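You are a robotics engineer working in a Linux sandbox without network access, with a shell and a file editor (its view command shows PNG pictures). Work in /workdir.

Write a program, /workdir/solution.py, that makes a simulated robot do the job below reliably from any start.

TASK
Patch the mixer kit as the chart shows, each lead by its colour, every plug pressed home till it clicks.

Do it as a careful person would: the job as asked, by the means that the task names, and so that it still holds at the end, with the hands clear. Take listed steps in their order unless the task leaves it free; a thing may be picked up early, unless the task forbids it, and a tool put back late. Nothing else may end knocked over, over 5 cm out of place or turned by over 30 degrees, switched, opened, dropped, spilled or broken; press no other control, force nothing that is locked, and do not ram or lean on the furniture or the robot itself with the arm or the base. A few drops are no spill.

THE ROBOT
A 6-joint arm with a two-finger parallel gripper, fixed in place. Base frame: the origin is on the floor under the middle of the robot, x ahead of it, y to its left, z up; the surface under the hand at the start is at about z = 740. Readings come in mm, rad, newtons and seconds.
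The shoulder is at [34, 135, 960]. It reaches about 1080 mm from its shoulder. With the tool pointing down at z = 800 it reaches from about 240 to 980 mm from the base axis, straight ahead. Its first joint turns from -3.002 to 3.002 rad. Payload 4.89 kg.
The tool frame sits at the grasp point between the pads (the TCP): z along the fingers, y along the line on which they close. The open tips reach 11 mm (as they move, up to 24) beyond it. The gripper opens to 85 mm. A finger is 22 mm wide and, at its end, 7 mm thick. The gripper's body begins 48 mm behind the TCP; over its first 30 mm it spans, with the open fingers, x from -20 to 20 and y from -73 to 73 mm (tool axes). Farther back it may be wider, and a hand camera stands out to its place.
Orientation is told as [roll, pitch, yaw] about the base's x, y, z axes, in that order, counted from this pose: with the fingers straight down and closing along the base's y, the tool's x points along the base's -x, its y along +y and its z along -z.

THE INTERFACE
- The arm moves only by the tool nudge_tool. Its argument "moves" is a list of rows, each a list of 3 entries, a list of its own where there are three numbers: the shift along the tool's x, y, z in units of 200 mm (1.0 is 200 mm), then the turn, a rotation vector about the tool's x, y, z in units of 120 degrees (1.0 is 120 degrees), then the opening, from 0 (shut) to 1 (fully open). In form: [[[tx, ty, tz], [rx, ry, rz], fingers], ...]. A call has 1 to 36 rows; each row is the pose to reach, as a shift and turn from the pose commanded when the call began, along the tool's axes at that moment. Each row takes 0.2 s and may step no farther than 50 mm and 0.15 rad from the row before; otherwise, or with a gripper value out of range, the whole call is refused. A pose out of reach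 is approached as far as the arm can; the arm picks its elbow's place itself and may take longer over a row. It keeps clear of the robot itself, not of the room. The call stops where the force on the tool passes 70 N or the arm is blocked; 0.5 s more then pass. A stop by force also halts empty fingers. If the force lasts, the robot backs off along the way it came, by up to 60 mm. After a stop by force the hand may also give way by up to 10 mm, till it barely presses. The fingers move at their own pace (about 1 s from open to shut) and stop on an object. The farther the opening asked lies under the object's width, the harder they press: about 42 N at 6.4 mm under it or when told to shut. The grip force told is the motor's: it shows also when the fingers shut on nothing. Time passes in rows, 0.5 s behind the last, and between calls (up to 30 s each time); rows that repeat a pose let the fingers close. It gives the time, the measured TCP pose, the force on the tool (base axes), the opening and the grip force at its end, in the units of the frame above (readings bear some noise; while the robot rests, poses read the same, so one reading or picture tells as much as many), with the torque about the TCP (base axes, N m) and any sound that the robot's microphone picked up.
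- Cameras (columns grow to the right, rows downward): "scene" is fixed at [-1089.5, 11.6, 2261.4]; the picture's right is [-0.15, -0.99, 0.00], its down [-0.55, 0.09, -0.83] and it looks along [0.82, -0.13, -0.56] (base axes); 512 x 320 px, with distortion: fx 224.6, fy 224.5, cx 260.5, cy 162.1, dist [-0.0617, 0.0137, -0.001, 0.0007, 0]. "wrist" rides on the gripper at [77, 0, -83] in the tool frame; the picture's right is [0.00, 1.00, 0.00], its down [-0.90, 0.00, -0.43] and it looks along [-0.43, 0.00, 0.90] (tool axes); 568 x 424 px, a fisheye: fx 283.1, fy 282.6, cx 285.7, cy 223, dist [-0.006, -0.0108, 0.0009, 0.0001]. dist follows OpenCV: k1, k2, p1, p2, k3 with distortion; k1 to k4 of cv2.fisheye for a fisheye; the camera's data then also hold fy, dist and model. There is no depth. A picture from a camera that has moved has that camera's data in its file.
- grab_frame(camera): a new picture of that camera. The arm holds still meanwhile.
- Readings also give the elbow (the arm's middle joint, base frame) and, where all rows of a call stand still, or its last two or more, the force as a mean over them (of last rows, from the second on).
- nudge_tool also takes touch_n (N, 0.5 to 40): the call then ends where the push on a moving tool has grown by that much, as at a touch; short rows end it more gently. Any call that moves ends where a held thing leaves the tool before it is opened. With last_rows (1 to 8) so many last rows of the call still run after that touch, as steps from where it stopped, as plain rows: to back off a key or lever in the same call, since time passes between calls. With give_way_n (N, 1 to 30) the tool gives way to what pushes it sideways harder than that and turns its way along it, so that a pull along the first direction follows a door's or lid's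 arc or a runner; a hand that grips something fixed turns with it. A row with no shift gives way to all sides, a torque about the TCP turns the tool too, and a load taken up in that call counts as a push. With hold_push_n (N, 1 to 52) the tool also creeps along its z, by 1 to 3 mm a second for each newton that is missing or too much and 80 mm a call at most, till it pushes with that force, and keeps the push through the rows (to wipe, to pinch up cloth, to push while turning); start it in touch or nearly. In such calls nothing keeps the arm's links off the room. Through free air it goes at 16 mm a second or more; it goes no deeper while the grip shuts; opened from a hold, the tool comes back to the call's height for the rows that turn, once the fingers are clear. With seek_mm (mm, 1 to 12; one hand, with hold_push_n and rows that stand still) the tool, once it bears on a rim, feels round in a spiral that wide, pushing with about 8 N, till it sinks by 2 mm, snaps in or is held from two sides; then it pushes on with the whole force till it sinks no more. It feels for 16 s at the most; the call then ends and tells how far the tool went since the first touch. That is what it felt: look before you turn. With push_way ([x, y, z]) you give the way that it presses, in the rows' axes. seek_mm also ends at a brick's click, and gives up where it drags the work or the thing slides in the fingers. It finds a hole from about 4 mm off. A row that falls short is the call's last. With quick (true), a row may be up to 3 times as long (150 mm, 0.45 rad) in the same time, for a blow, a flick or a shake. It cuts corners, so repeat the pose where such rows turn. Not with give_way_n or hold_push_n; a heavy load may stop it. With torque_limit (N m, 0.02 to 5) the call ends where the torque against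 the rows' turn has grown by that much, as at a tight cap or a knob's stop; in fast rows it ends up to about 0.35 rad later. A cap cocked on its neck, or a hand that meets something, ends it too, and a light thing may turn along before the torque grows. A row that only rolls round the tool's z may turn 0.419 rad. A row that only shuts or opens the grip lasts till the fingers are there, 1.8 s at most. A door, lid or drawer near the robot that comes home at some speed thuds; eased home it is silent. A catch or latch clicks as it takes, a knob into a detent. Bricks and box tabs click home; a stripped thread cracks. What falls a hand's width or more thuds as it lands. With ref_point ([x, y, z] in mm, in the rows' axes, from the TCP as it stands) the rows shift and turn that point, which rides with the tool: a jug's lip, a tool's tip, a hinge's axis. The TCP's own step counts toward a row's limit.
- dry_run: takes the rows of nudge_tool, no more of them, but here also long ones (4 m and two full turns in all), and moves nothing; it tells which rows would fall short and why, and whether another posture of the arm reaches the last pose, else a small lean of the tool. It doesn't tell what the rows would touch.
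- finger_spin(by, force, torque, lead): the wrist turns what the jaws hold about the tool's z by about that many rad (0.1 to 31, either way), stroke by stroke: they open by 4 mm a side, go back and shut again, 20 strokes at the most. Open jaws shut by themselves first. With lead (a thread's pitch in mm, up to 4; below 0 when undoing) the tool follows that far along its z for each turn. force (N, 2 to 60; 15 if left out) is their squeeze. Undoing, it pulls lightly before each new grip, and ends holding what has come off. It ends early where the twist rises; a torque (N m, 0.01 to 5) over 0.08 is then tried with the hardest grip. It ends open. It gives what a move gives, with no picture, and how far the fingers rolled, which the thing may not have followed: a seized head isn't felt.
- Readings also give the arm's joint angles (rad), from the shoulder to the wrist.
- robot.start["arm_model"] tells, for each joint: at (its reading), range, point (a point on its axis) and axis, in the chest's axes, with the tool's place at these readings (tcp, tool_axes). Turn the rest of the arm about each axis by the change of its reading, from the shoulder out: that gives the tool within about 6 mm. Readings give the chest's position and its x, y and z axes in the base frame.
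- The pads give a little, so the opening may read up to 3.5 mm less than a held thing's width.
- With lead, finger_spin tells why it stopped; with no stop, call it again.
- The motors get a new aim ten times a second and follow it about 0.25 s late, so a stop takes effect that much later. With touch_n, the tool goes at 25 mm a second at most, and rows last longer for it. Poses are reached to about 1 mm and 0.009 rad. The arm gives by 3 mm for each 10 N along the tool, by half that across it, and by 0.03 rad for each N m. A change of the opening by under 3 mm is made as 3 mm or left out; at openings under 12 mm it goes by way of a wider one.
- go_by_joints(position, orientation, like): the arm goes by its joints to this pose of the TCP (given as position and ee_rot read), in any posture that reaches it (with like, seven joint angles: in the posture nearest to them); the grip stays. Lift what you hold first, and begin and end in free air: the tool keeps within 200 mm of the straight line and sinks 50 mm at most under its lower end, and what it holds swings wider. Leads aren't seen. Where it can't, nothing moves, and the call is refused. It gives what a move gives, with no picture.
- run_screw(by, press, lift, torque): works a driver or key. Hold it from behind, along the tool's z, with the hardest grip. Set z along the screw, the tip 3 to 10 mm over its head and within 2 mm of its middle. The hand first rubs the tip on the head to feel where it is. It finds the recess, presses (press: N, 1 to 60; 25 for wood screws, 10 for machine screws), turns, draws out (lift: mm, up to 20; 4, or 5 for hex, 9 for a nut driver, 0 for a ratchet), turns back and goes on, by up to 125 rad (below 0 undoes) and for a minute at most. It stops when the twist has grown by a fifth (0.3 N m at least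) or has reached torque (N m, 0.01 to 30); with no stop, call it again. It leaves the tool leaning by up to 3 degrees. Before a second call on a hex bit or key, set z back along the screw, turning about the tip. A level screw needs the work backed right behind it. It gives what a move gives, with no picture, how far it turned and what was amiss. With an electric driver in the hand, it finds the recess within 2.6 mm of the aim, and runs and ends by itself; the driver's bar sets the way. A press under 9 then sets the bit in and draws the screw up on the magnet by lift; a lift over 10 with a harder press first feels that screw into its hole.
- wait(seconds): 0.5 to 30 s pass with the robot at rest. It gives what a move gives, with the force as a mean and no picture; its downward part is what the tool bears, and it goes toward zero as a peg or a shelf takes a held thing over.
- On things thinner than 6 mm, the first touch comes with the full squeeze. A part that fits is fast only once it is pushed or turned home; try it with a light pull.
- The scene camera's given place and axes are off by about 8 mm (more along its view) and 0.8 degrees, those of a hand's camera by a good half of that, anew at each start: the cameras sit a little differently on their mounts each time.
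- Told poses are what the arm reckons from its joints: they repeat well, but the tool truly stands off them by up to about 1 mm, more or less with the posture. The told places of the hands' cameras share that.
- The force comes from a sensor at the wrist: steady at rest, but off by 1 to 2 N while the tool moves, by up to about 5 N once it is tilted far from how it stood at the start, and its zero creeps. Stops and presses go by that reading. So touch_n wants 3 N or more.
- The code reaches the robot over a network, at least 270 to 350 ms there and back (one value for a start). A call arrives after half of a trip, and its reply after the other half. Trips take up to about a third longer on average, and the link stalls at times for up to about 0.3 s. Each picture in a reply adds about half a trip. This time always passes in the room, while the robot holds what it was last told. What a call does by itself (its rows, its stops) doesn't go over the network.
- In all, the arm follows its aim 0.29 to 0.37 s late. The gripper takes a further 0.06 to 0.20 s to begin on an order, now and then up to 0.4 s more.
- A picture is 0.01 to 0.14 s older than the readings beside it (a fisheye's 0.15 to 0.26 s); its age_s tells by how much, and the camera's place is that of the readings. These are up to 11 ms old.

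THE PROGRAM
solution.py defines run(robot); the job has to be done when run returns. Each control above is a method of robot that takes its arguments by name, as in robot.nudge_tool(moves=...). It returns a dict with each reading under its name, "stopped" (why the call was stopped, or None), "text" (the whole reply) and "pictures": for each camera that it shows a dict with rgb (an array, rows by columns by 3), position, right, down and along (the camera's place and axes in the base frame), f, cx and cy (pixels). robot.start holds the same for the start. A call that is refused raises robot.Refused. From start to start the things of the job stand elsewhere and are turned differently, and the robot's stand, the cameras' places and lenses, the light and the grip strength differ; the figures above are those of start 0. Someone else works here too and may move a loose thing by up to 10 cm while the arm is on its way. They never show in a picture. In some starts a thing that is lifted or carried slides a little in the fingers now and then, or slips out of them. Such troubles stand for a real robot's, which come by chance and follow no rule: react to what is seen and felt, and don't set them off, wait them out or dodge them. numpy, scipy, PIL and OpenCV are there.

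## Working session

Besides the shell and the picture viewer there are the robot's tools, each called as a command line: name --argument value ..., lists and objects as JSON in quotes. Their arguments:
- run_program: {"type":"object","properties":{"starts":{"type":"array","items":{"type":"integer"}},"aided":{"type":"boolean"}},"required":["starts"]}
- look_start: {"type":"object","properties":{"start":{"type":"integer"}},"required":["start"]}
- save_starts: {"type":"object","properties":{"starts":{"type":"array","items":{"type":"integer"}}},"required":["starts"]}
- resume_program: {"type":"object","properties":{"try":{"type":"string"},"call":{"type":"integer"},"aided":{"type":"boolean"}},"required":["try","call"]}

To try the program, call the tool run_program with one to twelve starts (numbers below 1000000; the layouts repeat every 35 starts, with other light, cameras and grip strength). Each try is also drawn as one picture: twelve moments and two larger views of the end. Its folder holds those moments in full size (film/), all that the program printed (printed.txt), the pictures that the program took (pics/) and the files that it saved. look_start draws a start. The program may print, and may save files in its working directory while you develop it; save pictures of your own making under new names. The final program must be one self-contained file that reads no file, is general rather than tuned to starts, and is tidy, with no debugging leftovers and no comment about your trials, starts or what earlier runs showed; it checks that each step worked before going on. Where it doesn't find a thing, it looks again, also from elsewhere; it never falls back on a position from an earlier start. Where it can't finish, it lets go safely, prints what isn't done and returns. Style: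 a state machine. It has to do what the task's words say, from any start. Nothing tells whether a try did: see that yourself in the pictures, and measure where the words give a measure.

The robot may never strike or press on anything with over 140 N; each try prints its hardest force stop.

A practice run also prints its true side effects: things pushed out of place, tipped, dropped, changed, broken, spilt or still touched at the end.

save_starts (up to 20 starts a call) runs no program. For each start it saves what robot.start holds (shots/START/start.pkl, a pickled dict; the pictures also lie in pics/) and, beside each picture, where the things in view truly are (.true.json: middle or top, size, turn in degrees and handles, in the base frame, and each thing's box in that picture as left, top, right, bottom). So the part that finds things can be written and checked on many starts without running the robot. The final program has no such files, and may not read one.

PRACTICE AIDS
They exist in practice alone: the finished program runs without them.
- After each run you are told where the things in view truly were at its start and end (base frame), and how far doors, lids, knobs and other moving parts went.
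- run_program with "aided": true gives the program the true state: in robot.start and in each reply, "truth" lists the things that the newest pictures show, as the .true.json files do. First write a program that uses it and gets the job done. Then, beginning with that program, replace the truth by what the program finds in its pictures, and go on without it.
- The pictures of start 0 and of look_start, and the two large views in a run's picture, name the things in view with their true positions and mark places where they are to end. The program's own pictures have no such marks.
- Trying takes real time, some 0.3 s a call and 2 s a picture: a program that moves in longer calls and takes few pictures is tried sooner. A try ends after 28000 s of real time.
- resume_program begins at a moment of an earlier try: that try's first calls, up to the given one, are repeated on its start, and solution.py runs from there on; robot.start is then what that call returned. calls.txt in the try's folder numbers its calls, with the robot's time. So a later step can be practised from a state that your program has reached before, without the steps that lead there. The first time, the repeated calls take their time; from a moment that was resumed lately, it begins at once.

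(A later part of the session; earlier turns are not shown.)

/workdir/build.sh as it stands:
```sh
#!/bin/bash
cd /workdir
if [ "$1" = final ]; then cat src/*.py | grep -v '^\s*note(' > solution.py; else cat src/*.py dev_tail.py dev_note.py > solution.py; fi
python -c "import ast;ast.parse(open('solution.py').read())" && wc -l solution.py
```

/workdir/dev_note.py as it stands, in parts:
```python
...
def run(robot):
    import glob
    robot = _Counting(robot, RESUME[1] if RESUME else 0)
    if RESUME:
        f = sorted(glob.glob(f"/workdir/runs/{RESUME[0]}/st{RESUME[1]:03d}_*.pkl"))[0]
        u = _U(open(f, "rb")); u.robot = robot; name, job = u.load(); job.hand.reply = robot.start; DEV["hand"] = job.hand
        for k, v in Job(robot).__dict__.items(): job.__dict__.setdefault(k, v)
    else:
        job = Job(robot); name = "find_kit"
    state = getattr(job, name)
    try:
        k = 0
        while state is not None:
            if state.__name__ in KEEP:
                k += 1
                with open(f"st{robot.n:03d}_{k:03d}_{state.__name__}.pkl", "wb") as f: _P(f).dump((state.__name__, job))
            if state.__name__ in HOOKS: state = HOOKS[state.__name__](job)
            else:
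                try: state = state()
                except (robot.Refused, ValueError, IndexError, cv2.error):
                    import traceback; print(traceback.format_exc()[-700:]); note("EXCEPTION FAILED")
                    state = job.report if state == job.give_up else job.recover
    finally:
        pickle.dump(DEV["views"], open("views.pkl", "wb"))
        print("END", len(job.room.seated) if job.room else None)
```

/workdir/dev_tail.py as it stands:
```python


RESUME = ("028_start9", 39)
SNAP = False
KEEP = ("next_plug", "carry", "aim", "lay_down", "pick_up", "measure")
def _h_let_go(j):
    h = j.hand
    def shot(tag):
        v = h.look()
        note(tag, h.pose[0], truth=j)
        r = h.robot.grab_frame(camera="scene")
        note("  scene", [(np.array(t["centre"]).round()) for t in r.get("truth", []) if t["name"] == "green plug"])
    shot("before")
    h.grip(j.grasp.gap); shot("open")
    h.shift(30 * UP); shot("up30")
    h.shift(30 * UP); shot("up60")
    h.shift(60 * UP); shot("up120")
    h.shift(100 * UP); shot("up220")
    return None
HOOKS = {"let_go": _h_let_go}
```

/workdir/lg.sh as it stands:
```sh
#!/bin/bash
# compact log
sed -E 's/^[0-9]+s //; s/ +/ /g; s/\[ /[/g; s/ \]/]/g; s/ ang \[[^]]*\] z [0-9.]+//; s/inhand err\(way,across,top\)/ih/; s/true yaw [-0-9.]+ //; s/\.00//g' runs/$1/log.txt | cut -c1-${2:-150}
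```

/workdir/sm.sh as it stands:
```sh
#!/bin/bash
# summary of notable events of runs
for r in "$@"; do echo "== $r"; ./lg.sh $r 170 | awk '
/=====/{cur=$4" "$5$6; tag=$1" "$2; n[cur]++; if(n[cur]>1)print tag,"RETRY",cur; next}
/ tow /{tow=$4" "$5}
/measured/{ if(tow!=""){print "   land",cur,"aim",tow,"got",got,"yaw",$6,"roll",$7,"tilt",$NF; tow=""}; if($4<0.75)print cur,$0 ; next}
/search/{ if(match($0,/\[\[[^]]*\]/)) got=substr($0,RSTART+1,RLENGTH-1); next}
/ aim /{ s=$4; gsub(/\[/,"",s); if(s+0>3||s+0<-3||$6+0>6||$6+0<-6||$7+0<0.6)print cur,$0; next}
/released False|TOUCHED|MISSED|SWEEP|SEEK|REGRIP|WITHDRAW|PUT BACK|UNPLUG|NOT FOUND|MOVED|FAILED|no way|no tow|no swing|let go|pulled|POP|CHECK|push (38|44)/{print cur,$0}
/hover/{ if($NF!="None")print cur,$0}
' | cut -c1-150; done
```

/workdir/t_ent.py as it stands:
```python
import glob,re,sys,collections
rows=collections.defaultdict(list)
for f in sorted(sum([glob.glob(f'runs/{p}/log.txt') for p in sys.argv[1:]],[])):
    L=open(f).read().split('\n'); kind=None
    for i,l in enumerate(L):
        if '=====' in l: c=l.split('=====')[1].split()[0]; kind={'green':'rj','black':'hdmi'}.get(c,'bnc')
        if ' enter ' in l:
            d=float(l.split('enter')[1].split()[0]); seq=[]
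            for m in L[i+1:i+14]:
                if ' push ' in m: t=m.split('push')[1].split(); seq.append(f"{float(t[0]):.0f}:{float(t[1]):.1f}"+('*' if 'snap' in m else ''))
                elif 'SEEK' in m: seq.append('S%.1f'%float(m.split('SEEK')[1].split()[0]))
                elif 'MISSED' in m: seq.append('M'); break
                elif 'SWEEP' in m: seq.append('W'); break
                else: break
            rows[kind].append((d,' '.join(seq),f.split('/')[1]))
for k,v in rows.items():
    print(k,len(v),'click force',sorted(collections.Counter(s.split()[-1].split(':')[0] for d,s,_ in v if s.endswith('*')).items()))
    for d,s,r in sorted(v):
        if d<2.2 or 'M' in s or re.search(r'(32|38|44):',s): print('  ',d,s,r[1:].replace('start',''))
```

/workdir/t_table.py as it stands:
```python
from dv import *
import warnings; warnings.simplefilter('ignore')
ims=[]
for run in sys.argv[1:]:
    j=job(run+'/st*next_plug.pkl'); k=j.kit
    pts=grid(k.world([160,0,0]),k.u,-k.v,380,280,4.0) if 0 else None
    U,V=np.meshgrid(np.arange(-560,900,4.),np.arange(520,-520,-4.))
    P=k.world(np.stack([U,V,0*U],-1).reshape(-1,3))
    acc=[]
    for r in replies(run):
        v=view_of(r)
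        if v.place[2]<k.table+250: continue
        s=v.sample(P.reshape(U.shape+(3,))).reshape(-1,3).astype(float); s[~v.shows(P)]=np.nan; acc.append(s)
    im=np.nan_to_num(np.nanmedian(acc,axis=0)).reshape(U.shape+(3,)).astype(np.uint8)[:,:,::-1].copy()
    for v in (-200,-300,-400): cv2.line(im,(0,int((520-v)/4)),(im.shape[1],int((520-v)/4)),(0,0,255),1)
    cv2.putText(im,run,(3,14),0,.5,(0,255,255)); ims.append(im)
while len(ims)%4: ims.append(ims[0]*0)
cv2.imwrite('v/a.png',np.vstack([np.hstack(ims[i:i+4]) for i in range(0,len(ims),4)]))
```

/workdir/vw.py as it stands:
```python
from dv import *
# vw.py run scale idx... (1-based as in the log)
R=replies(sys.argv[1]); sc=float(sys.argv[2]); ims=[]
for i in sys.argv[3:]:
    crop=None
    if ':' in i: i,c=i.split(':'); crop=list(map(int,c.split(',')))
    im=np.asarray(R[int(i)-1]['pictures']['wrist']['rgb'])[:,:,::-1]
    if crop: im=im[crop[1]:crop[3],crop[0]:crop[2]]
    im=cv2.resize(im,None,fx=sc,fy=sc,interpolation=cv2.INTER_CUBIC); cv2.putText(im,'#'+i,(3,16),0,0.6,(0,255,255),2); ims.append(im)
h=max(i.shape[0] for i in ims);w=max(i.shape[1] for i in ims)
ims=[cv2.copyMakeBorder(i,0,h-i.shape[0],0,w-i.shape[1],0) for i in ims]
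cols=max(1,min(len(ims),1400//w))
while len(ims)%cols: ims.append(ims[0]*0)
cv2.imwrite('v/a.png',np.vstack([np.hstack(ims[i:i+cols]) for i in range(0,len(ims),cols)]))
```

View /workdir/v/a.png

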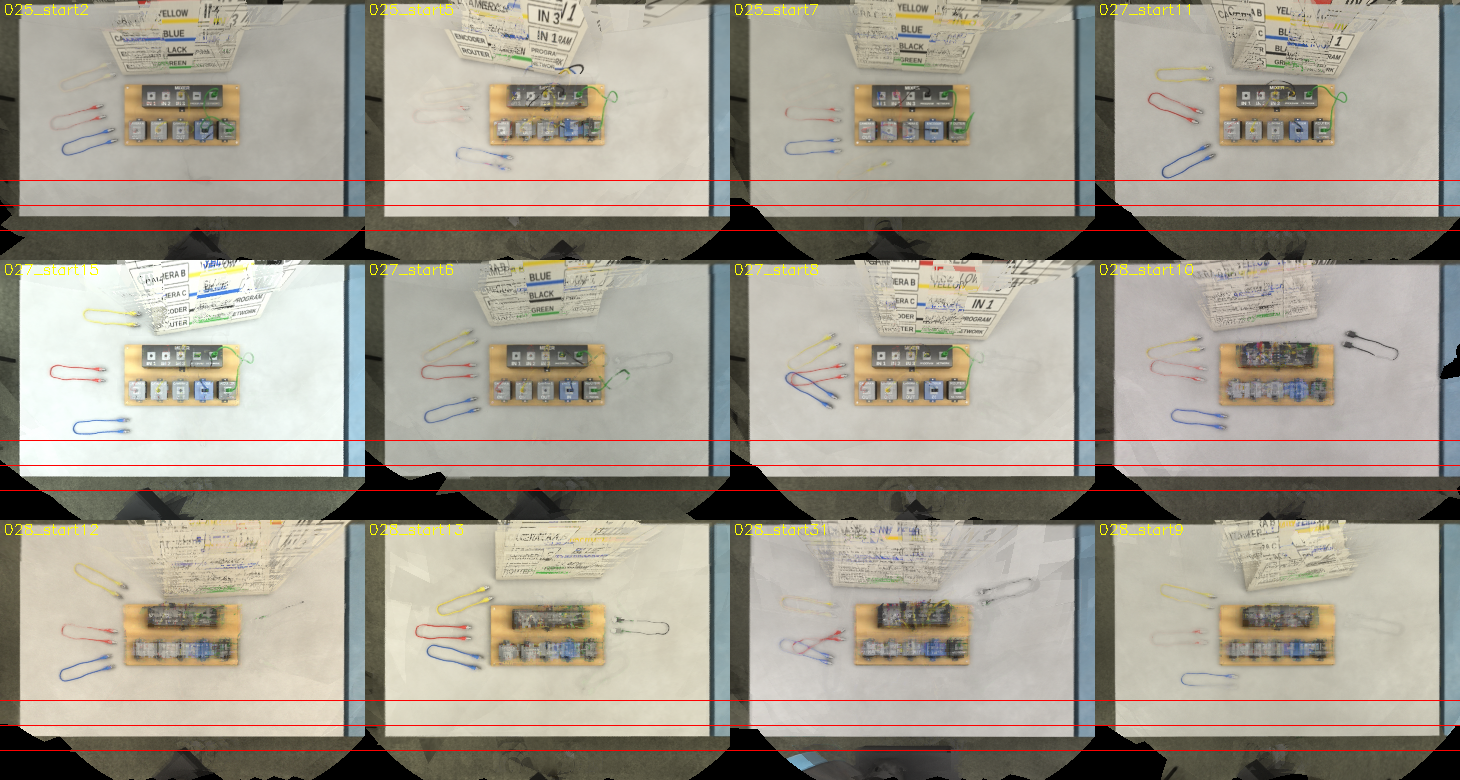

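```bash
cd /workdir; ./sm.sh 028_start9 028_start10 028_start12 028_start13 028_start31 | sed -E 's/stopped in row.*/stopped/' | grep -v 'NOT FOUND\|RETRY green'; grep -h "left the\|leaves\|slipped\|out of the" runs/02[2-8]*/replies.txt | cut -c1-260 | head -20
```

```text
== 028_start9
green ROUTER #13 c42 let go 4 None
black ENCODER #35 c111 TOUCHED [-0.1 -0.1 1.1] [3.8 0.1 -1.5]
   land black PROGRAM aim [340.3 -290.1 got [354. -171.] yaw -70.41 roll -0.19 tilt 82
black PROGRAM #43 c152 aim [-1.4 0.1] 6.42 0.80 | ih [-0.3 -0.5 -1.1] tilt 8
black PROGRAM #43 c155 SEEK 1.13 [0.1 0.9 -1.1] None
black PROGRAM #43 c162 released False [-0.1 1.7 1.9] None 85.11
yellow CAMERAB #47 c179 let go 14.40 stopped
#47 c181 RETRY yellow CAMERAB
yellow CAMERAB #51 c199 let go 2 stopped
#51 c201 RETRY yellow CAMERAB
   land yellow IN3 aim [174.3 -290.1 got [150. -134.] yaw -72.21 roll -0.01 tilt 85
yellow IN3 #61 c244 TOUCHED [1. 0.4 1.4] [-1.6 2.4 3.8]
   land red CAMERAA aim [94.3 -290.1 got [-135. 30.] yaw [-3.2 roll -1.6 tilt one
red CAMERAA #67 c278 hover -180 0 [-3.2 -1.6 2.6] stopped
#67 c280 RETRY red CAMERAA
   land red CAMERAA aim [-0. -290. got [-133. 29.] yaw [-2.5 roll -1.6 tilt one
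red CAMERAA #71 c297 hover -180 0 [-2.5 -1.6 2.2] stopped
#71 c299 RETRY red CAMERAA
   land red IN2 aim [160. -277.1 got [206. -166.] yaw -70.39 roll -0.01 tilt 89
red IN2 #82 c346 TOUCHED [0.1 -0.1 11.5] [-2.2 1.9 3.7]
red IN2 #82 c346 let go 30.80 stopped
#82 c348 RETRY red IN2
red IN2 #86 c365 let go 14.40 stopped
#86 c367 RETRY red IN2
red IN2 #92 c388 aim [1.8 0.3] 19.37 0.68 | ih [0.8 0. -0.5] tilt 3
blue CAMERAC #96 c418 let go 3.60 stopped
#96 c420 RETRY blue CAMERAC
blue CAMERAC #102 c442 aim [3.4 0.3] 21.49 0.74 | ih [1.4 0.6 0.6] tilt 4
blue CAMERAC #102 c443 WITHDRAW 14.40 [0.8 -3.4 -1.]
blue CAMERAC #102 c443 PUT BACK True
blue CAMERAC #102 c447 let go 14.40 stopped
#102 c449 RETRY blue CAMERAC
   land blue CAMERAC aim [254.3 -290.1 got [165. -264.] yaw -136.20 roll 0.01 tilt 90
   land blue IN1 aim [320. -277.1 got [250. -149.] yaw -84.44 roll -0 tilt 77
blue IN1 #113 c497 hover -180 0 [-0.3 0. 0.7] stopped
#113 c499 RETRY blue IN1
== 028_start10
   land green NETWORK aim [426.3 -290.1 got [388. -82.] yaw -101.95 roll 25.02 tilt 90
green NETWORK #19 c69 no swing
green NETWORK #19 c72 let go 12.80 stopped
   land black PROGRAM aim [340.3 -290.1 got [354. -246.] yaw -80.61 roll 1.44 tilt 90
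   land yellow IN3 aim [174.3 -290.1 got [157. -155.] yaw -91.73 roll -0 tilt 74
   land red IN2 aim [94.3 -290.1 got [164. -147.] yaw -68.77 roll 0 tilt 82
   land blue IN1 aim [254.3 -290.1 got [208. -119.] yaw -75.89 roll -0.02 tilt 74
== 028_start12
   land green NETWORK aim [426.3 -290.1 got [365. -96.] yaw -133.24 roll -13.67 tilt 90
   land black PROGRAM aim [340.3 -290.1 got [314. -127.] yaw -98.42 roll -0.75 tilt 75
black PROGRAM #34 c136 aim [-0.5 0.] 1.09 0.50 | ih [-1.4 0.3 -1.1] tilt 2
yellow CAMERAB #43 c177 let go 14.30 stopped
#43 c179 RETRY yellow CAMERAB
yellow CAMERAB #47 c192 TOUCHED [-0.6 0.2 2.4] [-1.7 -0.5 0.6]
yellow CAMERAB #49 c202 aim [-0.1 0.] -6.07 0.81 | ih [-0.8 -1. -0.3] tilt 7
   land yellow IN3 aim [174.3 -290.1 got [156. -156.] yaw -78.82 roll 0 tilt 86
   land red IN2 aim [94.3 -290.1 got [168. -183.] yaw -79.92 roll -0 tilt 85
   land blue IN1 aim [254.3 -290.1 got [266. -99.] yaw -59.89 roll -0 tilt 65
== 028_start13
   land green NETWORK aim [426.3 -290.1 got [395. -108.] yaw -74.75 roll 0.53 tilt 85
   land black PROGRAM aim [340.3 -290.1 got [291. -155.] yaw -103.56 roll -8.93 tilt 78
yellow CAMERAB #37 c156 no way
yellow CAMERAB #39 c179 no tow
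yellow CAMERAB #39 c179 no way
yellow CAMERAB #39 c179 PUT BACK True
yellow CAMERAB #39 c179 no way
yellow CAMERAB #39 c179 no way
yellow CAMERAB #39 c180 let go 14.40 None
#39 c182 RETRY yellow CAMERAB
yellow CAMERAB #41 c188 no way
yellow CAMERAB #41 c188 no way
yellow CAMERAB #43 c211 no tow
yellow CAMERAB #43 c211 no way
yellow CAMERAB #43 c211 PUT BACK True
yellow CAMERAB #43 c211 no way
yellow CAMERAB #43 c211 no way
yellow CAMERAB #43 c212 let go 14.40 None
#43 c214 RETRY yellow CAMERAB
yellow CAMERAB #45 c220 no way
yellow CAMERAB #45 c220 no way
yellow CAMERAB #47 c243 no tow
yellow CAMERAB #47 c243 no way
yellow CAMERAB #47 c243 PUT BACK True
yellow CAMERAB #47 c243 no way
yellow CAMERAB #47 c243 no way
yellow CAMERAB #47 c244 let go 14.40 None
#47 c246 RETRY yellow CAMERAB
yellow CAMERAB #49 c252 no way
yellow CAMERAB #49 c252 no way
   land yellow IN3 aim [-14.3 -290.1 got [88. -226.] yaw -114.84 roll 0.01 tilt 80
   land red IN2 aim [94.3 -290.1 got [168. -153.] yaw -69.58 roll -0.01 tilt 82
   land blue IN1 aim [254.3 -290.1 got [232. -158.] yaw -87.85 roll 0.01 tilt 82
== 028_start31
   land green NETWORK aim [426.3 -290.1 got [413. -149.] yaw -78.01 roll 90.01 tilt 81
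green NETWORK #22 c78 aim [-2. -0.1] 12.49 0.70 | ih [1.2 0.4 -3.1] tilt 21
green NETWORK #22 c87 WITHDRAW 13.30 [-2.9 -0.6 0.3]
green NETWORK #22 c87 PUT BACK True
green NETWORK #22 c90 let go 13.30 None
black ENCODER #32 c137 let go 20 None
#32 c139 RETRY black ENCODER
   land black PROGRAM aim [406. -277.1 got [387. -114.] yaw -75.29 roll -33 tilt 88
black PROGRAM #44 c197 SEEK 5.20 [0.4 2.2 -5.2] None
yellow CAMERAB #50 c228 SEEK 5.22 [-1.9 -0.2 -5.2] None
   land yellow IN3 aim [174.3 -290.1 got [261. -181.] yaw -73.07 roll 0 tilt 90
yellow IN3 #55 c251 TOUCHED [0.3 -0. 4.4] [-1.2 0.7 -0.3]
yellow IN3 #55 c255 hover -180 0 [-0.1 -0.3 0.1] stopped
#55 c257 RETRY yellow IN3
red CAMERAA #65 c297 TOUCHED [-0.1 0.9 4.3] [-2.2 -0.8 2.4]
#65 c303 RETRY red CAMERAA
red CAMERAA #69 c320 let go 14.10 stopped
#69 c322 RETRY red CAMERAA
red CAMERAA #73 c339 let go 14.10 stopped
#73 c341 RETRY red CAMERAA
   land red IN2 aim [94.3 -290.1 got [60. -159.] yaw -93.37 roll -0.01 tilt 77
blue CAMERAC #90 c420 let go 3.30 stopped
#90 c422 RETRY blue CAMERAC
blue CAMERAC #94 c446 let go 14.40 None
#94 c448 RETRY blue CAMERAC
blue CAMERAC #98 c465 let go 14.40 stopped
#98 c467 RETRY blue CAMERAC
   land blue IN1 aim [254.3 -290.1 got [240. -148.] yaw -89.48 roll 0 tilt 90
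889 nudge_tool 36 [ 355.2  326.2 -152.1] {} | [193.5, 710.9, 947.4] [-0.8, -2.6, -1.6] 0.0 thud stopped in row 7: the held thing left the tool; the commanded pose is now the measured one []
166 nudge_tool 36 [ 320.7  374.5 -297.5] {} | [359.2, 788.9, 890.1] [-0.7, 0.5, -2.0] 0.0 None stopped in row 6: the held thing left the tool; the commanded pose is now the measured one []
255 nudge_tool 36 [ -72.9   27.2 -312.6] {} | [397.8, -130.8, 850.6] [-0.1, -0.3, 0.1] 0.0 None stopped in row 4: the held thing left the tool; the commanded pose is now the measured one []
301 nudge_tool 35 [110.1 171.7  21.9] {} | [584.4, 236.2, 885.4] [-1.1, -0.2, -0.8] 0.0 None stopped in row 4: the held thing left the tool; the commanded pose is now the measured one []
278 nudge_tool 36 [ 411.4  164.6 -134.9] {} | [327.2, 619.8, 842.7] [-3.2, -1.6, 2.6] 0.0 None stopped in row 5: the held thing left the tool; the commanded pose is now the measured one []
297 nudge_tool 36 [ 435.4  251.  -162.8] {} | [326.9, 617.3, 852.6] [-2.5, -1.6, 2.2] 0.0 None stopped in row 5: the held thing left the tool; the commanded pose is now the measured one []
497 nudge_tool 33 [-143.2  183.  -256.1] {} | [499.8, 257.7, 935.7] [-0.3, 0.0, 0.7] 0.0 thud stopped in row 6: the held thing left the tool; the commanded pose is now the measured one []
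```

```bash
cd /workdir && grep -h stands runs/028*/log.txt | cut -c1-100 | head -60; cat src/47_held.py; python t_ent.py '028_*' | tail -60
```

```text
689s #78 c352   stands ROUTER [1.00 1.00 1.00] 0.63
689s #78 c352   stands NETWORK [0.00 1.00 1.00] 0.72
689s #78 c352   stands ENCODER [1.00 1.00 1.00] 0.51
689s #78 c352   stands PROGRAM [0.00 0.53 1.00] 0.52
689s #78 c352   stands CAMERA B [0.98 0.98 0.91] 0.55
689s #78 c352   stands IN 3 [0.99 0.98 0.99] 0.68
689s #78 c352   stands CAMERA A [1.00 1.00 1.00] 0.50
689s #78 c352   stands IN 2 [1.00 1.00 0.00] 0.45
689s #78 c352   stands CAMERA C [1.00 1.00 1.00] 0.43
689s #78 c352   stands IN 1 [1.00 1.00 0.00] 0.67
717s #82 c365   stands ROUTER [0.99 1.00 1.00] 0.66
717s #82 c365   stands NETWORK [0.00 1.00 1.00] 0.71
717s #82 c365   stands ENCODER [1.00 1.00 0.99] 0.43
717s #82 c365   stands PROGRAM [0.00 1.00 1.00] 0.63
717s #82 c365   stands CAMERA B [1.00 0.99 0.99] 0.57
717s #82 c365   stands IN 3 [0.99 1.00 0.99] 0.69
717s #82 c365   stands CAMERA A [1.00 1.00 1.00] 0.54
717s #82 c365   stands IN 2 [1.00 0.93 0.00] 0.57
717s #82 c365   stands CAMERA C [1.00 1.00 1.00] 0.43
717s #82 c365   stands IN 1 [1.00 1.00 0.00] 0.66
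785s #87 c430   stands ROUTER [1.00 1.00 1.00] 0.66
785s #87 c430   stands NETWORK [0.00 1.00 1.00] 0.71
785s #87 c430   stands ENCODER [1.00 1.00 0.99] 0.43
785s #87 c430   stands PROGRAM [0.00 1.00 1.00] 0.61
785s #87 c430   stands CAMERA B [1.00 0.98 0.96] 0.59
785s #87 c430   stands IN 3 [1.00 1.00 0.91] 0.67
785s #87 c430   stands CAMERA A [1.00 0.99 0.99] 0.52
785s #87 c430   stands IN 2 [1.00 0.99 0.00] 0.44
785s #87 c430   stands CAMERA C [1.00 1.00 0.99] 0.47
785s #87 c430   stands IN 1 [1.00 0.99 0.00] 0.66
1070s #113 c532   stands ROUTER [1.00 1.00 1.00] 0.66
1070s #113 c532   stands NETWORK [0.00 0.69 1.00] 0.73
1070s #113 c532   stands ENCODER [0.99 1.00 0.99] 0.45
1070s #113 c532   stands PROGRAM [0.00 1.00 1.00] 0.64
1070s #113 c532   stands CAMERA B [0.97 0.96 1.00] 0.58
1070s #113 c532   stands IN 3 [1.00 0.98 0.96] 0.47
1070s #113 c532   stands CAMERA A [1.00 1.00 1.00] 0.51
1070s #113 c532   stands IN 2 [1.00 0.36 0.00] 0.68
1070s #113 c532   stands CAMERA C [1.00 1.00 1.00] 0.44
1070s #113 c532   stands IN 1 [1.00 1.00 0.00] 0.66
1180s #140 c592   stands ENCODER [1.00 1.00 0.99] 0.43
1180s #140 c592   stands PROGRAM [0.00 1.00 1.00] 0.60
1180s #140 c592   stands CAMERA B [1.00 1.00 0.99] 0.60
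1180s #140 c592   stands IN 3 [0.98 0.04 0.99] 0.60
1180s #140 c592   stands CAMERA A [1.00 1.00 1.00] 0.51
1180s #140 c592   stands IN 2 [1.00 1.00 0.00] 0.69
1180s #140 c592   stands CAMERA C [0.64 1.00 1.00] 0.48
1180s #140 c592   stands IN 1 [1.00 0.89 0.00] 0.68


# ---------------------------------------------------------------- the plug in the hand

GRIP_CENTRE = np.array([-20.0, 0.0, 0.0])


def cross_edges(plug):
    """Edges across a held plug that the camera sees: the kind of contrast, and points right of the plug's middle."""
    if plug.kind == "bnc":
        return [("tip", [(9.8, 0.5, 3.8), (9.8, 1.5, 3.6)]), ("deeper", [(-12.0, 3.5, 6.1), (-12.0, 5.0, 4.9)]),
                ("lighter", [(-27.1, 1.0, 6.9), (-27.1, 3.0, 6.3)])]
    top, nose_top = plug.depth / 2, HOLES[plug.kind][0 if plug.on_edge else 1] / 2 - 0.8
    return [("tip", [(plug.shape["nose"] - 0.2, y, nose_top) for y in (0.5, 2.0)]),
            ("deeper", [(-0.3, y, top - 0.2) for y in (0.5, 2.0)]), ("lighter", [(-26.5, y, top) for y in (1.0, 3.5)])]


def row_contrasts(view):
    """From 0 to 1, how sharply the picture changes from one row to the next, for each kind of contrast."""
    tone = cv2.GaussianBlur(np.log(view.rgb.astype(np.float32) + 35), (0, 0), sigmaX=1.2, sigmaY=0.6)
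    slopes = {"any": np.linalg.norm(np.gradient(tone, axis=0), axis=2),
              "darker": 2 * np.maximum(-np.gradient(tone.mean(axis=2), axis=0), 0),
              "deeper": np.maximum(-np.gradient(tone.min(axis=2), axis=0), 0),
              "lighter": np.maximum(np.gradient(tone.max(axis=2), axis=0), 0)}
    return {kind: slope / (0.04 + ndimage.maximum_filter1d(slope, 5, axis=0)) for kind, slope in slopes.items()}


def slipped(point, slide, lift, pivot):
    """A point of the plug (plug frame) after the plug has moved between the pads."""
    x, y, z = point - GRIP_CENTRE
    c, s = np.cos(pivot), np.sin(pivot)
    return GRIP_CENTRE + np.stack([slide + c * x - s * z, y + 0 * slide, lift + s * x + c * z], axis=-1)


def find_slip(views, grasp):
    """How the held plug has moved between the pads, as (slide, lift, pivot), and how well the pictures bear that out.

    The plug stands still from the one picture to the other while what is behind it moves;
    the second one has the tip against the light plate."""
    view, shifts = views[-1], np.arange(-60, 60.1, 0.25)
    p, R = view.pose
    origin, axes = p + R @ grasp.face, R @ grasp.axes
    first, second = [row_contrasts(view) for view in views]
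    contrasts = {kind: (first[kind] + second[kind]) / 2 for kind in ("deeper", "lighter")}
    contrasts["tip"] = np.sqrt((first["any"] + 0.2) * (second["darker"] + 0.2)) - 0.2
    edges = []
    for kind, half in cross_edges(grasp.plug):
        points = np.vstack([half, np.array(half) * [1, -1, 1]])
        u, v = view.project(origin + points @ axes.T).T
        profile = ndimage.map_coordinates(contrasts[kind], np.broadcast_arrays(v[:, None] + shifts, u[:, None]), order=1)
        edges.append((points.mean(axis=0), profile.mean(axis=0)))
    best = np.zeros(3)
    for reach, step in (((12, 5, 0.7), (0.25, 1.0, 0.025)), ((1.2, 1.5, 0.06), (0.1, 0.15, 0.006))):
        slip = np.meshgrid(*[b + np.arange(-round(r / s), round(r / s) + 1) * s for b, r, s in zip(best, reach, step)])
        match = np.mean([np.interp(view.project(origin + slipped(point, *slip) @ axes.T)[..., 1]
                                   - view.project(origin + axes @ point)[1], shifts, profile)
                         for point, profile in edges], axis=0)
        rarity = sum(cost * np.log1p((s / usual) ** 2) for s, cost, usual in zip(slip, (0.02, 0.04, 0.03), (1.2, 1.0, 0.05)))
        at = np.unravel_index(np.argmax(match - rarity), match.shape)
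        best = np.array([s[at] for s in slip])
    return best, float(match[at])


def find_mouth(view, kit, socket, side):
    """The line of sight to a socket's hole, judged by the part of its plate that a plug above it leaves in view."""
    pitch, reach, centre = 0.4, 4.0, kit.socket(socket) + 5 * heading(side)
    axes = (heading(side + math.pi / 2), heading(side))
    pattern = socket_pattern(SOCKETS[socket][0], kit.local(grid(centre, *axes, 17.2, 12, pitch)) - SOCKETS[socket][1])
    patch = view.sample(grid(centre, *axes, 17.2 + reach, 12 + reach, pitch))[..., 0]
    quality, at = match_pattern(patch, pattern)
    shift = at * pitch - reach
    return unit(kit.socket(socket) + shift[0] * axes[0] + shift[1] * axes[1] - view.place) if quality > 0.6 else None


def plug_stands(views, kit, socket, colour):
    """Whether pictures from the side show a plug of the colour in a socket, and not the socket's hole."""
    mouth, heights = kit.socket(socket), np.linspace(3 - SHAPES[LEADS[colour]]["colour_ends"], BODY_LENGTH - 3, 6)
    shares = []
    for view in views:
        points = mouth + np.outer(heights, UP)[:, None] + np.outer([-3, 0, 3], unit(cross(UP, view.place - mouth)))
        shares.append(np.mean(view.sample(points, likeness(view, colour)) * view.shows(points)))
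    bare = max(find_socket(view, kit, socket, 2.0)[0] for view in views)
    note("  stands", socket, shares, bare)
    return max(shares) > 0.4 and bare < 0.8
rj 9 click force [('14', 2), ('20', 5)]
   1.7  28_31
hdmi 10 click force [('26', 1)]
   -0.73 S1.1 14:1.1 20:3.1 26:7.6* 28_9
   1.54  28_10
   1.94  28_31
   1.96  28_13
   2.02  28_9
bnc 30 click force [('14', 9), ('20', 11), ('26', 2)]
   -0.89 S6.1 14:10.2* 28_13
   -0.88 S4.4 14:5.5 20:9.1* 28_13
   -0.07 S5.2 14:5.3 20:6.6 26:6.9 26:9.8* 28_31
   1.57  28_12
   1.92  28_9
```

```bash
cd /workdir && ./lg.sh 028_start13 170 | awk '/===== yellow CAMERA B/{p=1} /===== yellow IN 3/{p=0} p' | grep -v "rolls\|push"; grep DRY runs/028_start13/replies.txt | cut -c1-200 | awk 'NR<8'; grep -c DRY runs/028_start13/replies.txt
```

```text
#35 c150 ===== yellow CAMERA B
#36 c153 search [-170. 110.] [[-69. 203.]] [1.59]
#37 c156 no way
#38 c159 measured 0.97 2 20.63 -0.06 | err [-0.1 0.4 0.7] tilt 90
#38 c159 litter 0 1.60
#38 c159 grasp 55 30 False False
#39 c164 gripped 14.40 38.20 | err [-0.2 -0.3 3.1] tilt 90
#39 c179 no tow
#39 c179 no way
#39 c179 hover 180 14.40 [-1.4 -0.4 0.5] None
#39 c179 PUT BACK True
#39 c179 no way
#39 c179 no way
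#39 c180 let go 14.40 None
#39 c182 laid
#39 c182 ===== yellow CAMERA B
#40 c185 search [-90.5 197.1] [[-87. 245.] [-72. 203.]] [50 1.60]
#41 c188 no way
#41 c188 no way
#42 c191 measured 1 2 20.40 -0.01 | err [-0.5 0.1 0.8] tilt 90
#42 c191 litter 0 1.60
#42 c191 grasp 55 30 False False
#43 c196 gripped 14.40 37.60 | err [-0.6 -0.1 2.] tilt 90
#43 c211 no tow
#43 c211 no way
#43 c211 hover 180 14.40 [-1.3 0. 0.3] None
#43 c211 PUT BACK True
#43 c211 no way
#43 c211 no way
#43 c212 let go 14.40 None
#43 c214 laid
#43 c214 ===== yellow CAMERA B
#44 c217 search [-89.3 196.8] [[-87. 245.] [-73. 203.]] [50 1.60]
#45 c220 no way
#45 c220 no way
#46 c223 measured 0.96 2 20.77 -0.01 | err [-0.7 -0.1 2.1] tilt 90
#46 c223 litter 0 1.60
#46 c223 grasp 55 30 False False
#47 c228 gripped 14.40 37.60 | err [-0.5 -0.5 3.3] tilt 90
#47 c243 no tow
#47 c243 no way
#47 c243 hover 180 14.40 [-1.4 -0.3 0.2] None
#47 c243 PUT BACK True
#47 c243 no way
#47 c243 no way
#47 c244 let go 14.40 None
#47 c246 laid
#47 c246 ===== yellow CAMERA B
#48 c249 search [-89.9 196.2] [[-87. 244.] [-71. 203.]] [50 1.60]
#49 c252 no way
#49 c252 no way
#50 c255 measured 0.98 2 21.01 -0.02 | err [-0.9 0.6 0.3] tilt 90
#50 c255 litter 0 1.95
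#50 c255 grasp 50 30 False False
#51 c260 gripped 14.40 37.70 | err [-0.8 0.5 0.6] tilt 90
#51 c262 tow [-14.3 -290.1 7.] 131.68 69
#51 c264 hover 180 14.40 [-1. -1.3 -0.7] None
#53 c268 aim [0.1 0.] 0.34 0.71 | ih [0.8 0.3 -1.1] tilt 1
#53 c268 mouth True [-0.2 -0.1 -0.3]
#53 c270 enter 3.63 [0.3 -0.7 -3.2]
#53 c276 released True [-1. -0.7 -1.3] None 234.97
0
```

```bash
cd /workdir && ./lg.sh 028_start31 170 | awk '/===== red CAMERA A/{p=1} /===== blue IN 1/{p=0} p' | grep -v "rolls\|push" | sed -E 's/stopped in row.*/stopped/'; cat src/10_base.py | sed -n 60,150p
```

```text
#61 c284 ===== red CAMERA A
#62 c287 search [-121.1 44.] [[-122. 45.] [-122. 76.]] [1.33 1.71]
#64 c293 measured 0.93 2 0.06 0 | err [-0.2 0.1 0.3] tilt 95
#64 c293 litter 238 25.28
#64 c293 grasp 15 26 True False
#65 c297 TOUCHED [-0.1 0.9 4.3] [-2.2 -0.8 2.4]
#65 c299 gripped 14.10 29.90 | err [-0.7 -0. 0.2] tilt 95
#65 c301 let go 0 stopped
#65 c303 laid
#65 c303 ===== red CAMERA A
#66 c306 search [-130.7 40.9] [[-115. 42.] [-121. 73.]] [1.22 1.43]
#68 c312 measured 0.95 2 1.85 0.02 | err [-1.4 0.3 0.3] tilt 95
#68 c312 litter 227 25.17
#68 c312 grasp 0 26 True False
#69 c317 gripped 14.40 29.70 | err [-1.5 0.1 -0.1] tilt 95
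#69 c320 let go 14.10 stopped
#69 c322 laid
#69 c322 ===== red CAMERA A
#70 c325 search [-14.8 -130.3] [[-12. -187.]] [24.66]
#72 c331 measured 0.98 2 82.19 0.01 | err [-0. -0.4 0.9] tilt 86
#72 c331 litter 0 24.46
#72 c331 grasp 0 30 True False
#73 c336 gripped 14.10 29.80 | err [0.1 -0.4 1.] tilt 86
#73 c339 let go 14.10 stopped
#73 c341 laid
#73 c341 ===== red CAMERA A
#74 c344 search [-14.9 -129.8] [[6. -181.] [-12. -124.]] [0.90 0.63]
#76 c350 measured 0.95 2 -2.59 -0.01 | err [-0.3 0.1 0.4] tilt 90
#76 c350 litter 3 0.63
#76 c350 grasp 60 30 False False
#77 c355 gripped 14.10 29.40 | err [-0.5 0.1 0.5] tilt 90
#77 c357 tow [94.3 -290.1 7.] 167.68 48
#77 c359 hover -180 14.10 [-2.2 -1.3 0.] None
#79 c363 aim [-0.3 0.] 1.43 0.75 | ih [0.7 -0.3 -0.1] tilt 1
#79 c363 mouth True [0. 0.5 0.]
#79 c365 enter 2.48 [-0.4 -2. -1.4]
#79 c366 try 3.97
#79 c372 released True [-2.2 -1.1 -0.6] None 235.30
#79 c372 ===== red IN 2
#80 c375 search [89.9 -276.8] [[79. -10.]] []
#81 c378 search [160. -120.] [[60. -159.]] [2.55]
#83 c384 measured 1 2 -93.37 -0.01 | err [-0.1 1. -0.6] tilt 77
#83 c384 litter 0 1.49
#83 c384 grasp 60 30 False False
#84 c389 gripped 14.40 29.60 | err [-0.5 0.6 -0.8] tilt 77
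#84 c391 hover -180 14.40 [-1.9 -0.8 -0.3] None
#86 c395 aim [-0.6 0.] 0.34 0.68 | ih [0.3 0.2 0.2] tilt 1
#86 c395 mouth True [0.2 0.3 0.3]
#86 c397 enter 3.71 [-0.4 -2.3 -1.6]
#86 c402 released True [-2. 0.2 0.2] None 235
#86 c402 ===== blue CAMERA C
#87 c405 search [-173. -47.2] [[-165. 39.] [-136. 32.]] [2 1.86]
#89 c411 measured 0.98 2 94.12 -0.01 | err [-0.4 0.3 0.6] tilt 90
#89 c411 litter 271 25.91
#89 c411 grasp 0 20.20 True True
#90 c416 gripped 3.30 29.80 | err [-0.5 0.4 0.5] tilt 90
#90 c420 let go 3.30 stopped
#90 c422 laid
#90 c422 ===== blue CAMERA C
#91 c425 search [107.4 -130.] [[145. -140.] [146. -110.]] [25.25 24.56]
#93 c432 measured 0.89 2 42.37 -0 | err [0.1 0.1 0.7] tilt 91
#93 c432 litter 248 24.61
#93 c432 grasp -15 26 True False
#94 c437 gripped 14.40 29.90 | err [0.1 0. 0.5] tilt 91
#94 c446 let go 14.40 None
#94 c448 laid
#94 c448 ===== blue CAMERA C
#95 c451 search [157.7 -209.7] [[148. -213.] [-50. -140.]] [24.51 24.45]
#97 c457 measured 0.95 2 77.40 0.01 | err [0.2 -0.1 1.5] tilt 91
#97 c457 litter 0 24.46
#97 c457 grasp 15 30 True False
#98 c462 gripped 14.40 29.90 | err [-0.1 -0.3 0.5] tilt 91
#98 c465 let go 14.40 stopped
#98 c467 laid
#98 c467 ===== blue CAMERA C
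#99 c470 search [139. -130.1] [[148. -131.] [115. -101.]] [1.03 24.63]
#101 c476 measured 0.98 2 5.24 0.01 | err [-0.5 0.1 1.1] tilt 83
#101 c476 litter 290 0.66
#101 c476 grasp 60 30 False False
#102 c481 gripped 14.40 29.90 | err [-1. -0.1 0.9] tilt 83
#102 c483 tow [254.3 -290.1 7.] 127.57 70
#102 c485 hover -90 14.40 [-1. 1.5 0.5] None
#104 c489 aim [-0.3 0.] -0.34 0.69 | ih [0.5 0.4 -0.6] tilt 0
#104 c489 mouth True [-0.5 0.2 0.3]
#104 c491 enter 3.71 [-1.1 -0.5 1.]
#104 c496 released True [-1. 1.3 -0.4] None 235.20

def tool_pose(reply):
    R = Rotation.from_euler("xyz", reply["ee_rot"]).as_matrix() @ np.diag([-1.0, 1.0, -1.0])
    return np.array(reply["position"], float), R


# ---------------------------------------------------------------- the arm's kinematics

SHOULDER = np.array([60.0, 0.0, 960.0])
UPPER_ARM, FOREARM, SIDE_OFFSET, WRIST_LINK, HAND_LENGTH = 425.0, 392.0, 134.0, 100.0, 242.0
JOINT_RANGE = np.array([[-2.6, 2.6], [-1.2, 1.7], [0.22, 2.66], [-1.0, 4.5], [0.56, 2.56], [-3.02, 3.02]])


def arm_plane(p, z):
    """Turn of the first joint, the shoulder's axis and the second wrist axis for a TCP and a finger direction."""
    w = p - HAND_LENGTH * z - SHOULDER
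    q0 = bearing(w) - math.asin(min(1.0, SIDE_OFFSET / max(math.hypot(w[0], w[1]), 1.0)))
    side = heading(q0 + math.pi / 2)
    return q0, side, unit(cross(z, side))


def wrist_roll(p, R):
    link = arm_plane(p, R[:, 2])[2]
    return math.atan2(cross(R[:, 0], link) @ R[:, 2], -link @ R[:, 0])


def joints_for(p, R):
    """The six joint angles with the elbow up, or None where the pose is out of easy reach."""
    z = R[:, 2]
    q0, side, link = arm_plane(p, z)
    out = heading(q0)
    w = p - HAND_LENGTH * z - WRIST_LINK * link - SHOULDER
    a, b = w @ out, w[2]
    c = (a * a + b * b - UPPER_ARM ** 2 - FOREARM ** 2) / (2 * UPPER_ARM * FOREARM)
    if abs(c) > 1 or a < 120:
        return None
    elbow = math.acos(c)
    lift = math.atan2(a, b) - math.atan2(FOREARM * math.sin(elbow), UPPER_ARM + FOREARM * c)
    q = np.array([q0, lift, elbow, lift + elbow - math.atan2(-link[2], link @ out),
                  math.acos(np.clip(z @ side, -1, 1)), wrist_roll(p, R)])
    return q if np.all((q > JOINT_RANGE[:, 0]) & (q < JOINT_RANGE[:, 1])) else None


def between(start, end, pivot=np.zeros(3), step=40.0, angle=0.13):
    """Poses from start to end: the pivot (tool frame) goes straight, and the last joint stays in its range."""
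    (p0, R0), (p1, R1) = start, end
    a, b = p0 + R0 @ pivot, p1 + R1 @ pivot
    roll0, roll1 = wrist_roll(p0, R0), wrist_roll(p1, R1)
    axis = cross(R0[:, 2], R1[:, 2])
    swing = axis / max(np.linalg.norm(axis), 1e-9) * math.atan2(np.linalg.norm(axis), R0[:, 2] @ R1[:, 2])
    twist = rotvec_of((turn(swing) @ R0).T @ R1)[2]
    if abs(twist - (roll1 - roll0)) > math.pi:
        twist -= math.copysign(2 * math.pi, twist)
    turned = math.hypot(np.linalg.norm(swing), twist)
    n = max(1, math.ceil(max((np.linalg.norm(b - a) + turned * np.linalg.norm(pivot)) / step, turned / angle)))
    poses = []
    for t in np.arange(1, n + 1) / n:
        R = turn(swing * t) @ R0 @ turn(UP * twist * t)
        poses.append((a + (b - a) * t - R @ pivot, R))
    return poses


def halfway(start, end):
    poses = between(start, end)
    return poses[(len(poses) - 1) // 2][1]


# ---------------------------------------------------------------- the hand's camera

LENS_PLACE = np.array([77.0, 0.0, -83.0])
LENS_AXES = nearest_rotation(np.array([[0, 1, 0], [-0.9023, 0, -0.4313], [-0.4313, 0, 0.9023]]).T)


def viewing_pose(target, distance, lens_side, slant=0.0):
    """Tool pose that shows the target in the part of the picture that the fingers leave free.

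    The camera stands on the lens_side (a bearing) of the hand and sees the target from a direction
    that leans by slant from the vertical, toward that side."""
    side = heading(lens_side)
    eye = target + distance * (math.cos(slant) * UP + math.sin(slant) * side)
    lean = slant + 0.24
    along = -math.cos(lean) * UP - math.sin(lean) * side
    down = math.sin(lean) * UP - math.cos(lean) * side
    R = np.column_stack([cross(down, along), down, along]) @ LENS_AXES.T
    return eye - R @ LENS_PLACE, R


class View:
    """A picture of the hand's camera with its geometry, from the tool's pose and the fingers' gap."""

    def __init__(self, picture, pose, gap, mount=np.zeros(6)):
```

```bash
cd /workdir && python - <<'EOF'
s=open('dev_note.py').read()
s=s.replace('st{RESUME[1]:03d}_*.pkl','st{RESUME[-1]:03d}_*.pkl')
open('dev_note.py','w').write(s)
s=open('dev_tail.py').read()
s=s.replace('RESUME = ("028_start9", 39)','RESUME = ("028_start9", 42, 39)').replace('HOOKS = {"let_go": _h_let_go}','HOOKS = {"lay_down": _h_let_go}')
open('dev_tail.py','w').write(s)
EOF
./build.sh
```

```text
1907 solution.py
```

resume_program --try "028_start9" --call 42 --aided true

```text
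start 9: the program ran to its end; ended at 79 s after 17 calls; force stops 0; side effects: none; picture: runs/030_start9/film.png
truly, at the start (base frame, mm): red lead middle [272.0, 710.0, 743.0]; red plug middle [342.0, 615.0, 747.0], turned -133.0 degrees; red plug middle [372.0, 647.0, 747.0], turned -133.0 degrees; yellow lead middle [422.0, 810.0, 743.0]; yellow plug middle [463.0, 698.0, 747.0], turned -149.0 degrees; yellow plug middle [501.0, 720.0, 747.0], turned -149.0 degrees; blue lead middle [240.0, 506.0, 743.0]; blue plug middle [300.0, 404.0, 747.0], turned -139.0 degrees; blue plug middle [333.0, 433.0, 747.0], turned -139.0 degrees; black lead middle [897.0, 151.0, 743.0]; black plug middle [814.0, 238.0, 746.0], turned 37.0 degrees; black plug middle [847.0, 254.0, 746.0], turned 37.0 degrees
truly, at the end (base frame, mm): black lead middle [897.0, 151.0, 743.0]; black plug middle [814.0, 238.0, 746.0], turned 37.0 degrees; black plug middle [847.0, 254.0, 746.0], turned 37.0 degrees; green lead middle [477.0, -28.0, 684.0]; green plug middle [553.0, 89.0, 752.0], turned -156.0 degrees
END 0
```

```bash
cd /workdir && ./lg.sh 030_start9 200; python vw.py 030_start9 0.8 1 2 3 4 5 6
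```

```text
#1 c43 before [595.1 131.5 767.] | [345. -130. 10.] t102
#1 c44 scene [[567. 160. 750.]]
#2 c46 open [594.9 131.5 766.9] | [350. -115. 10.] t100
#2 c47 scene [[581. 167. 750.]]
#3 c49 up30 [594.4 131.3 796.4] | [385. -190. 12.] t77
#3 c50 scene [[553. 89. 752.]]
#4 c52 up60 [594.7 131.5 826.9] | [385. -190. 12.] t77
#4 c53 scene [[553. 89. 752.]]
#5 c55 up120 [594.2 131.6 886.7] | [385. -190. 12.] t77
#5 c56 scene [[553. 89. 752.]]
#6 c58 up220 [594.8 131.7 986.8] | [385. -190. 12.] t77
#6 c59 scene [[553. 89. 752.]]
```

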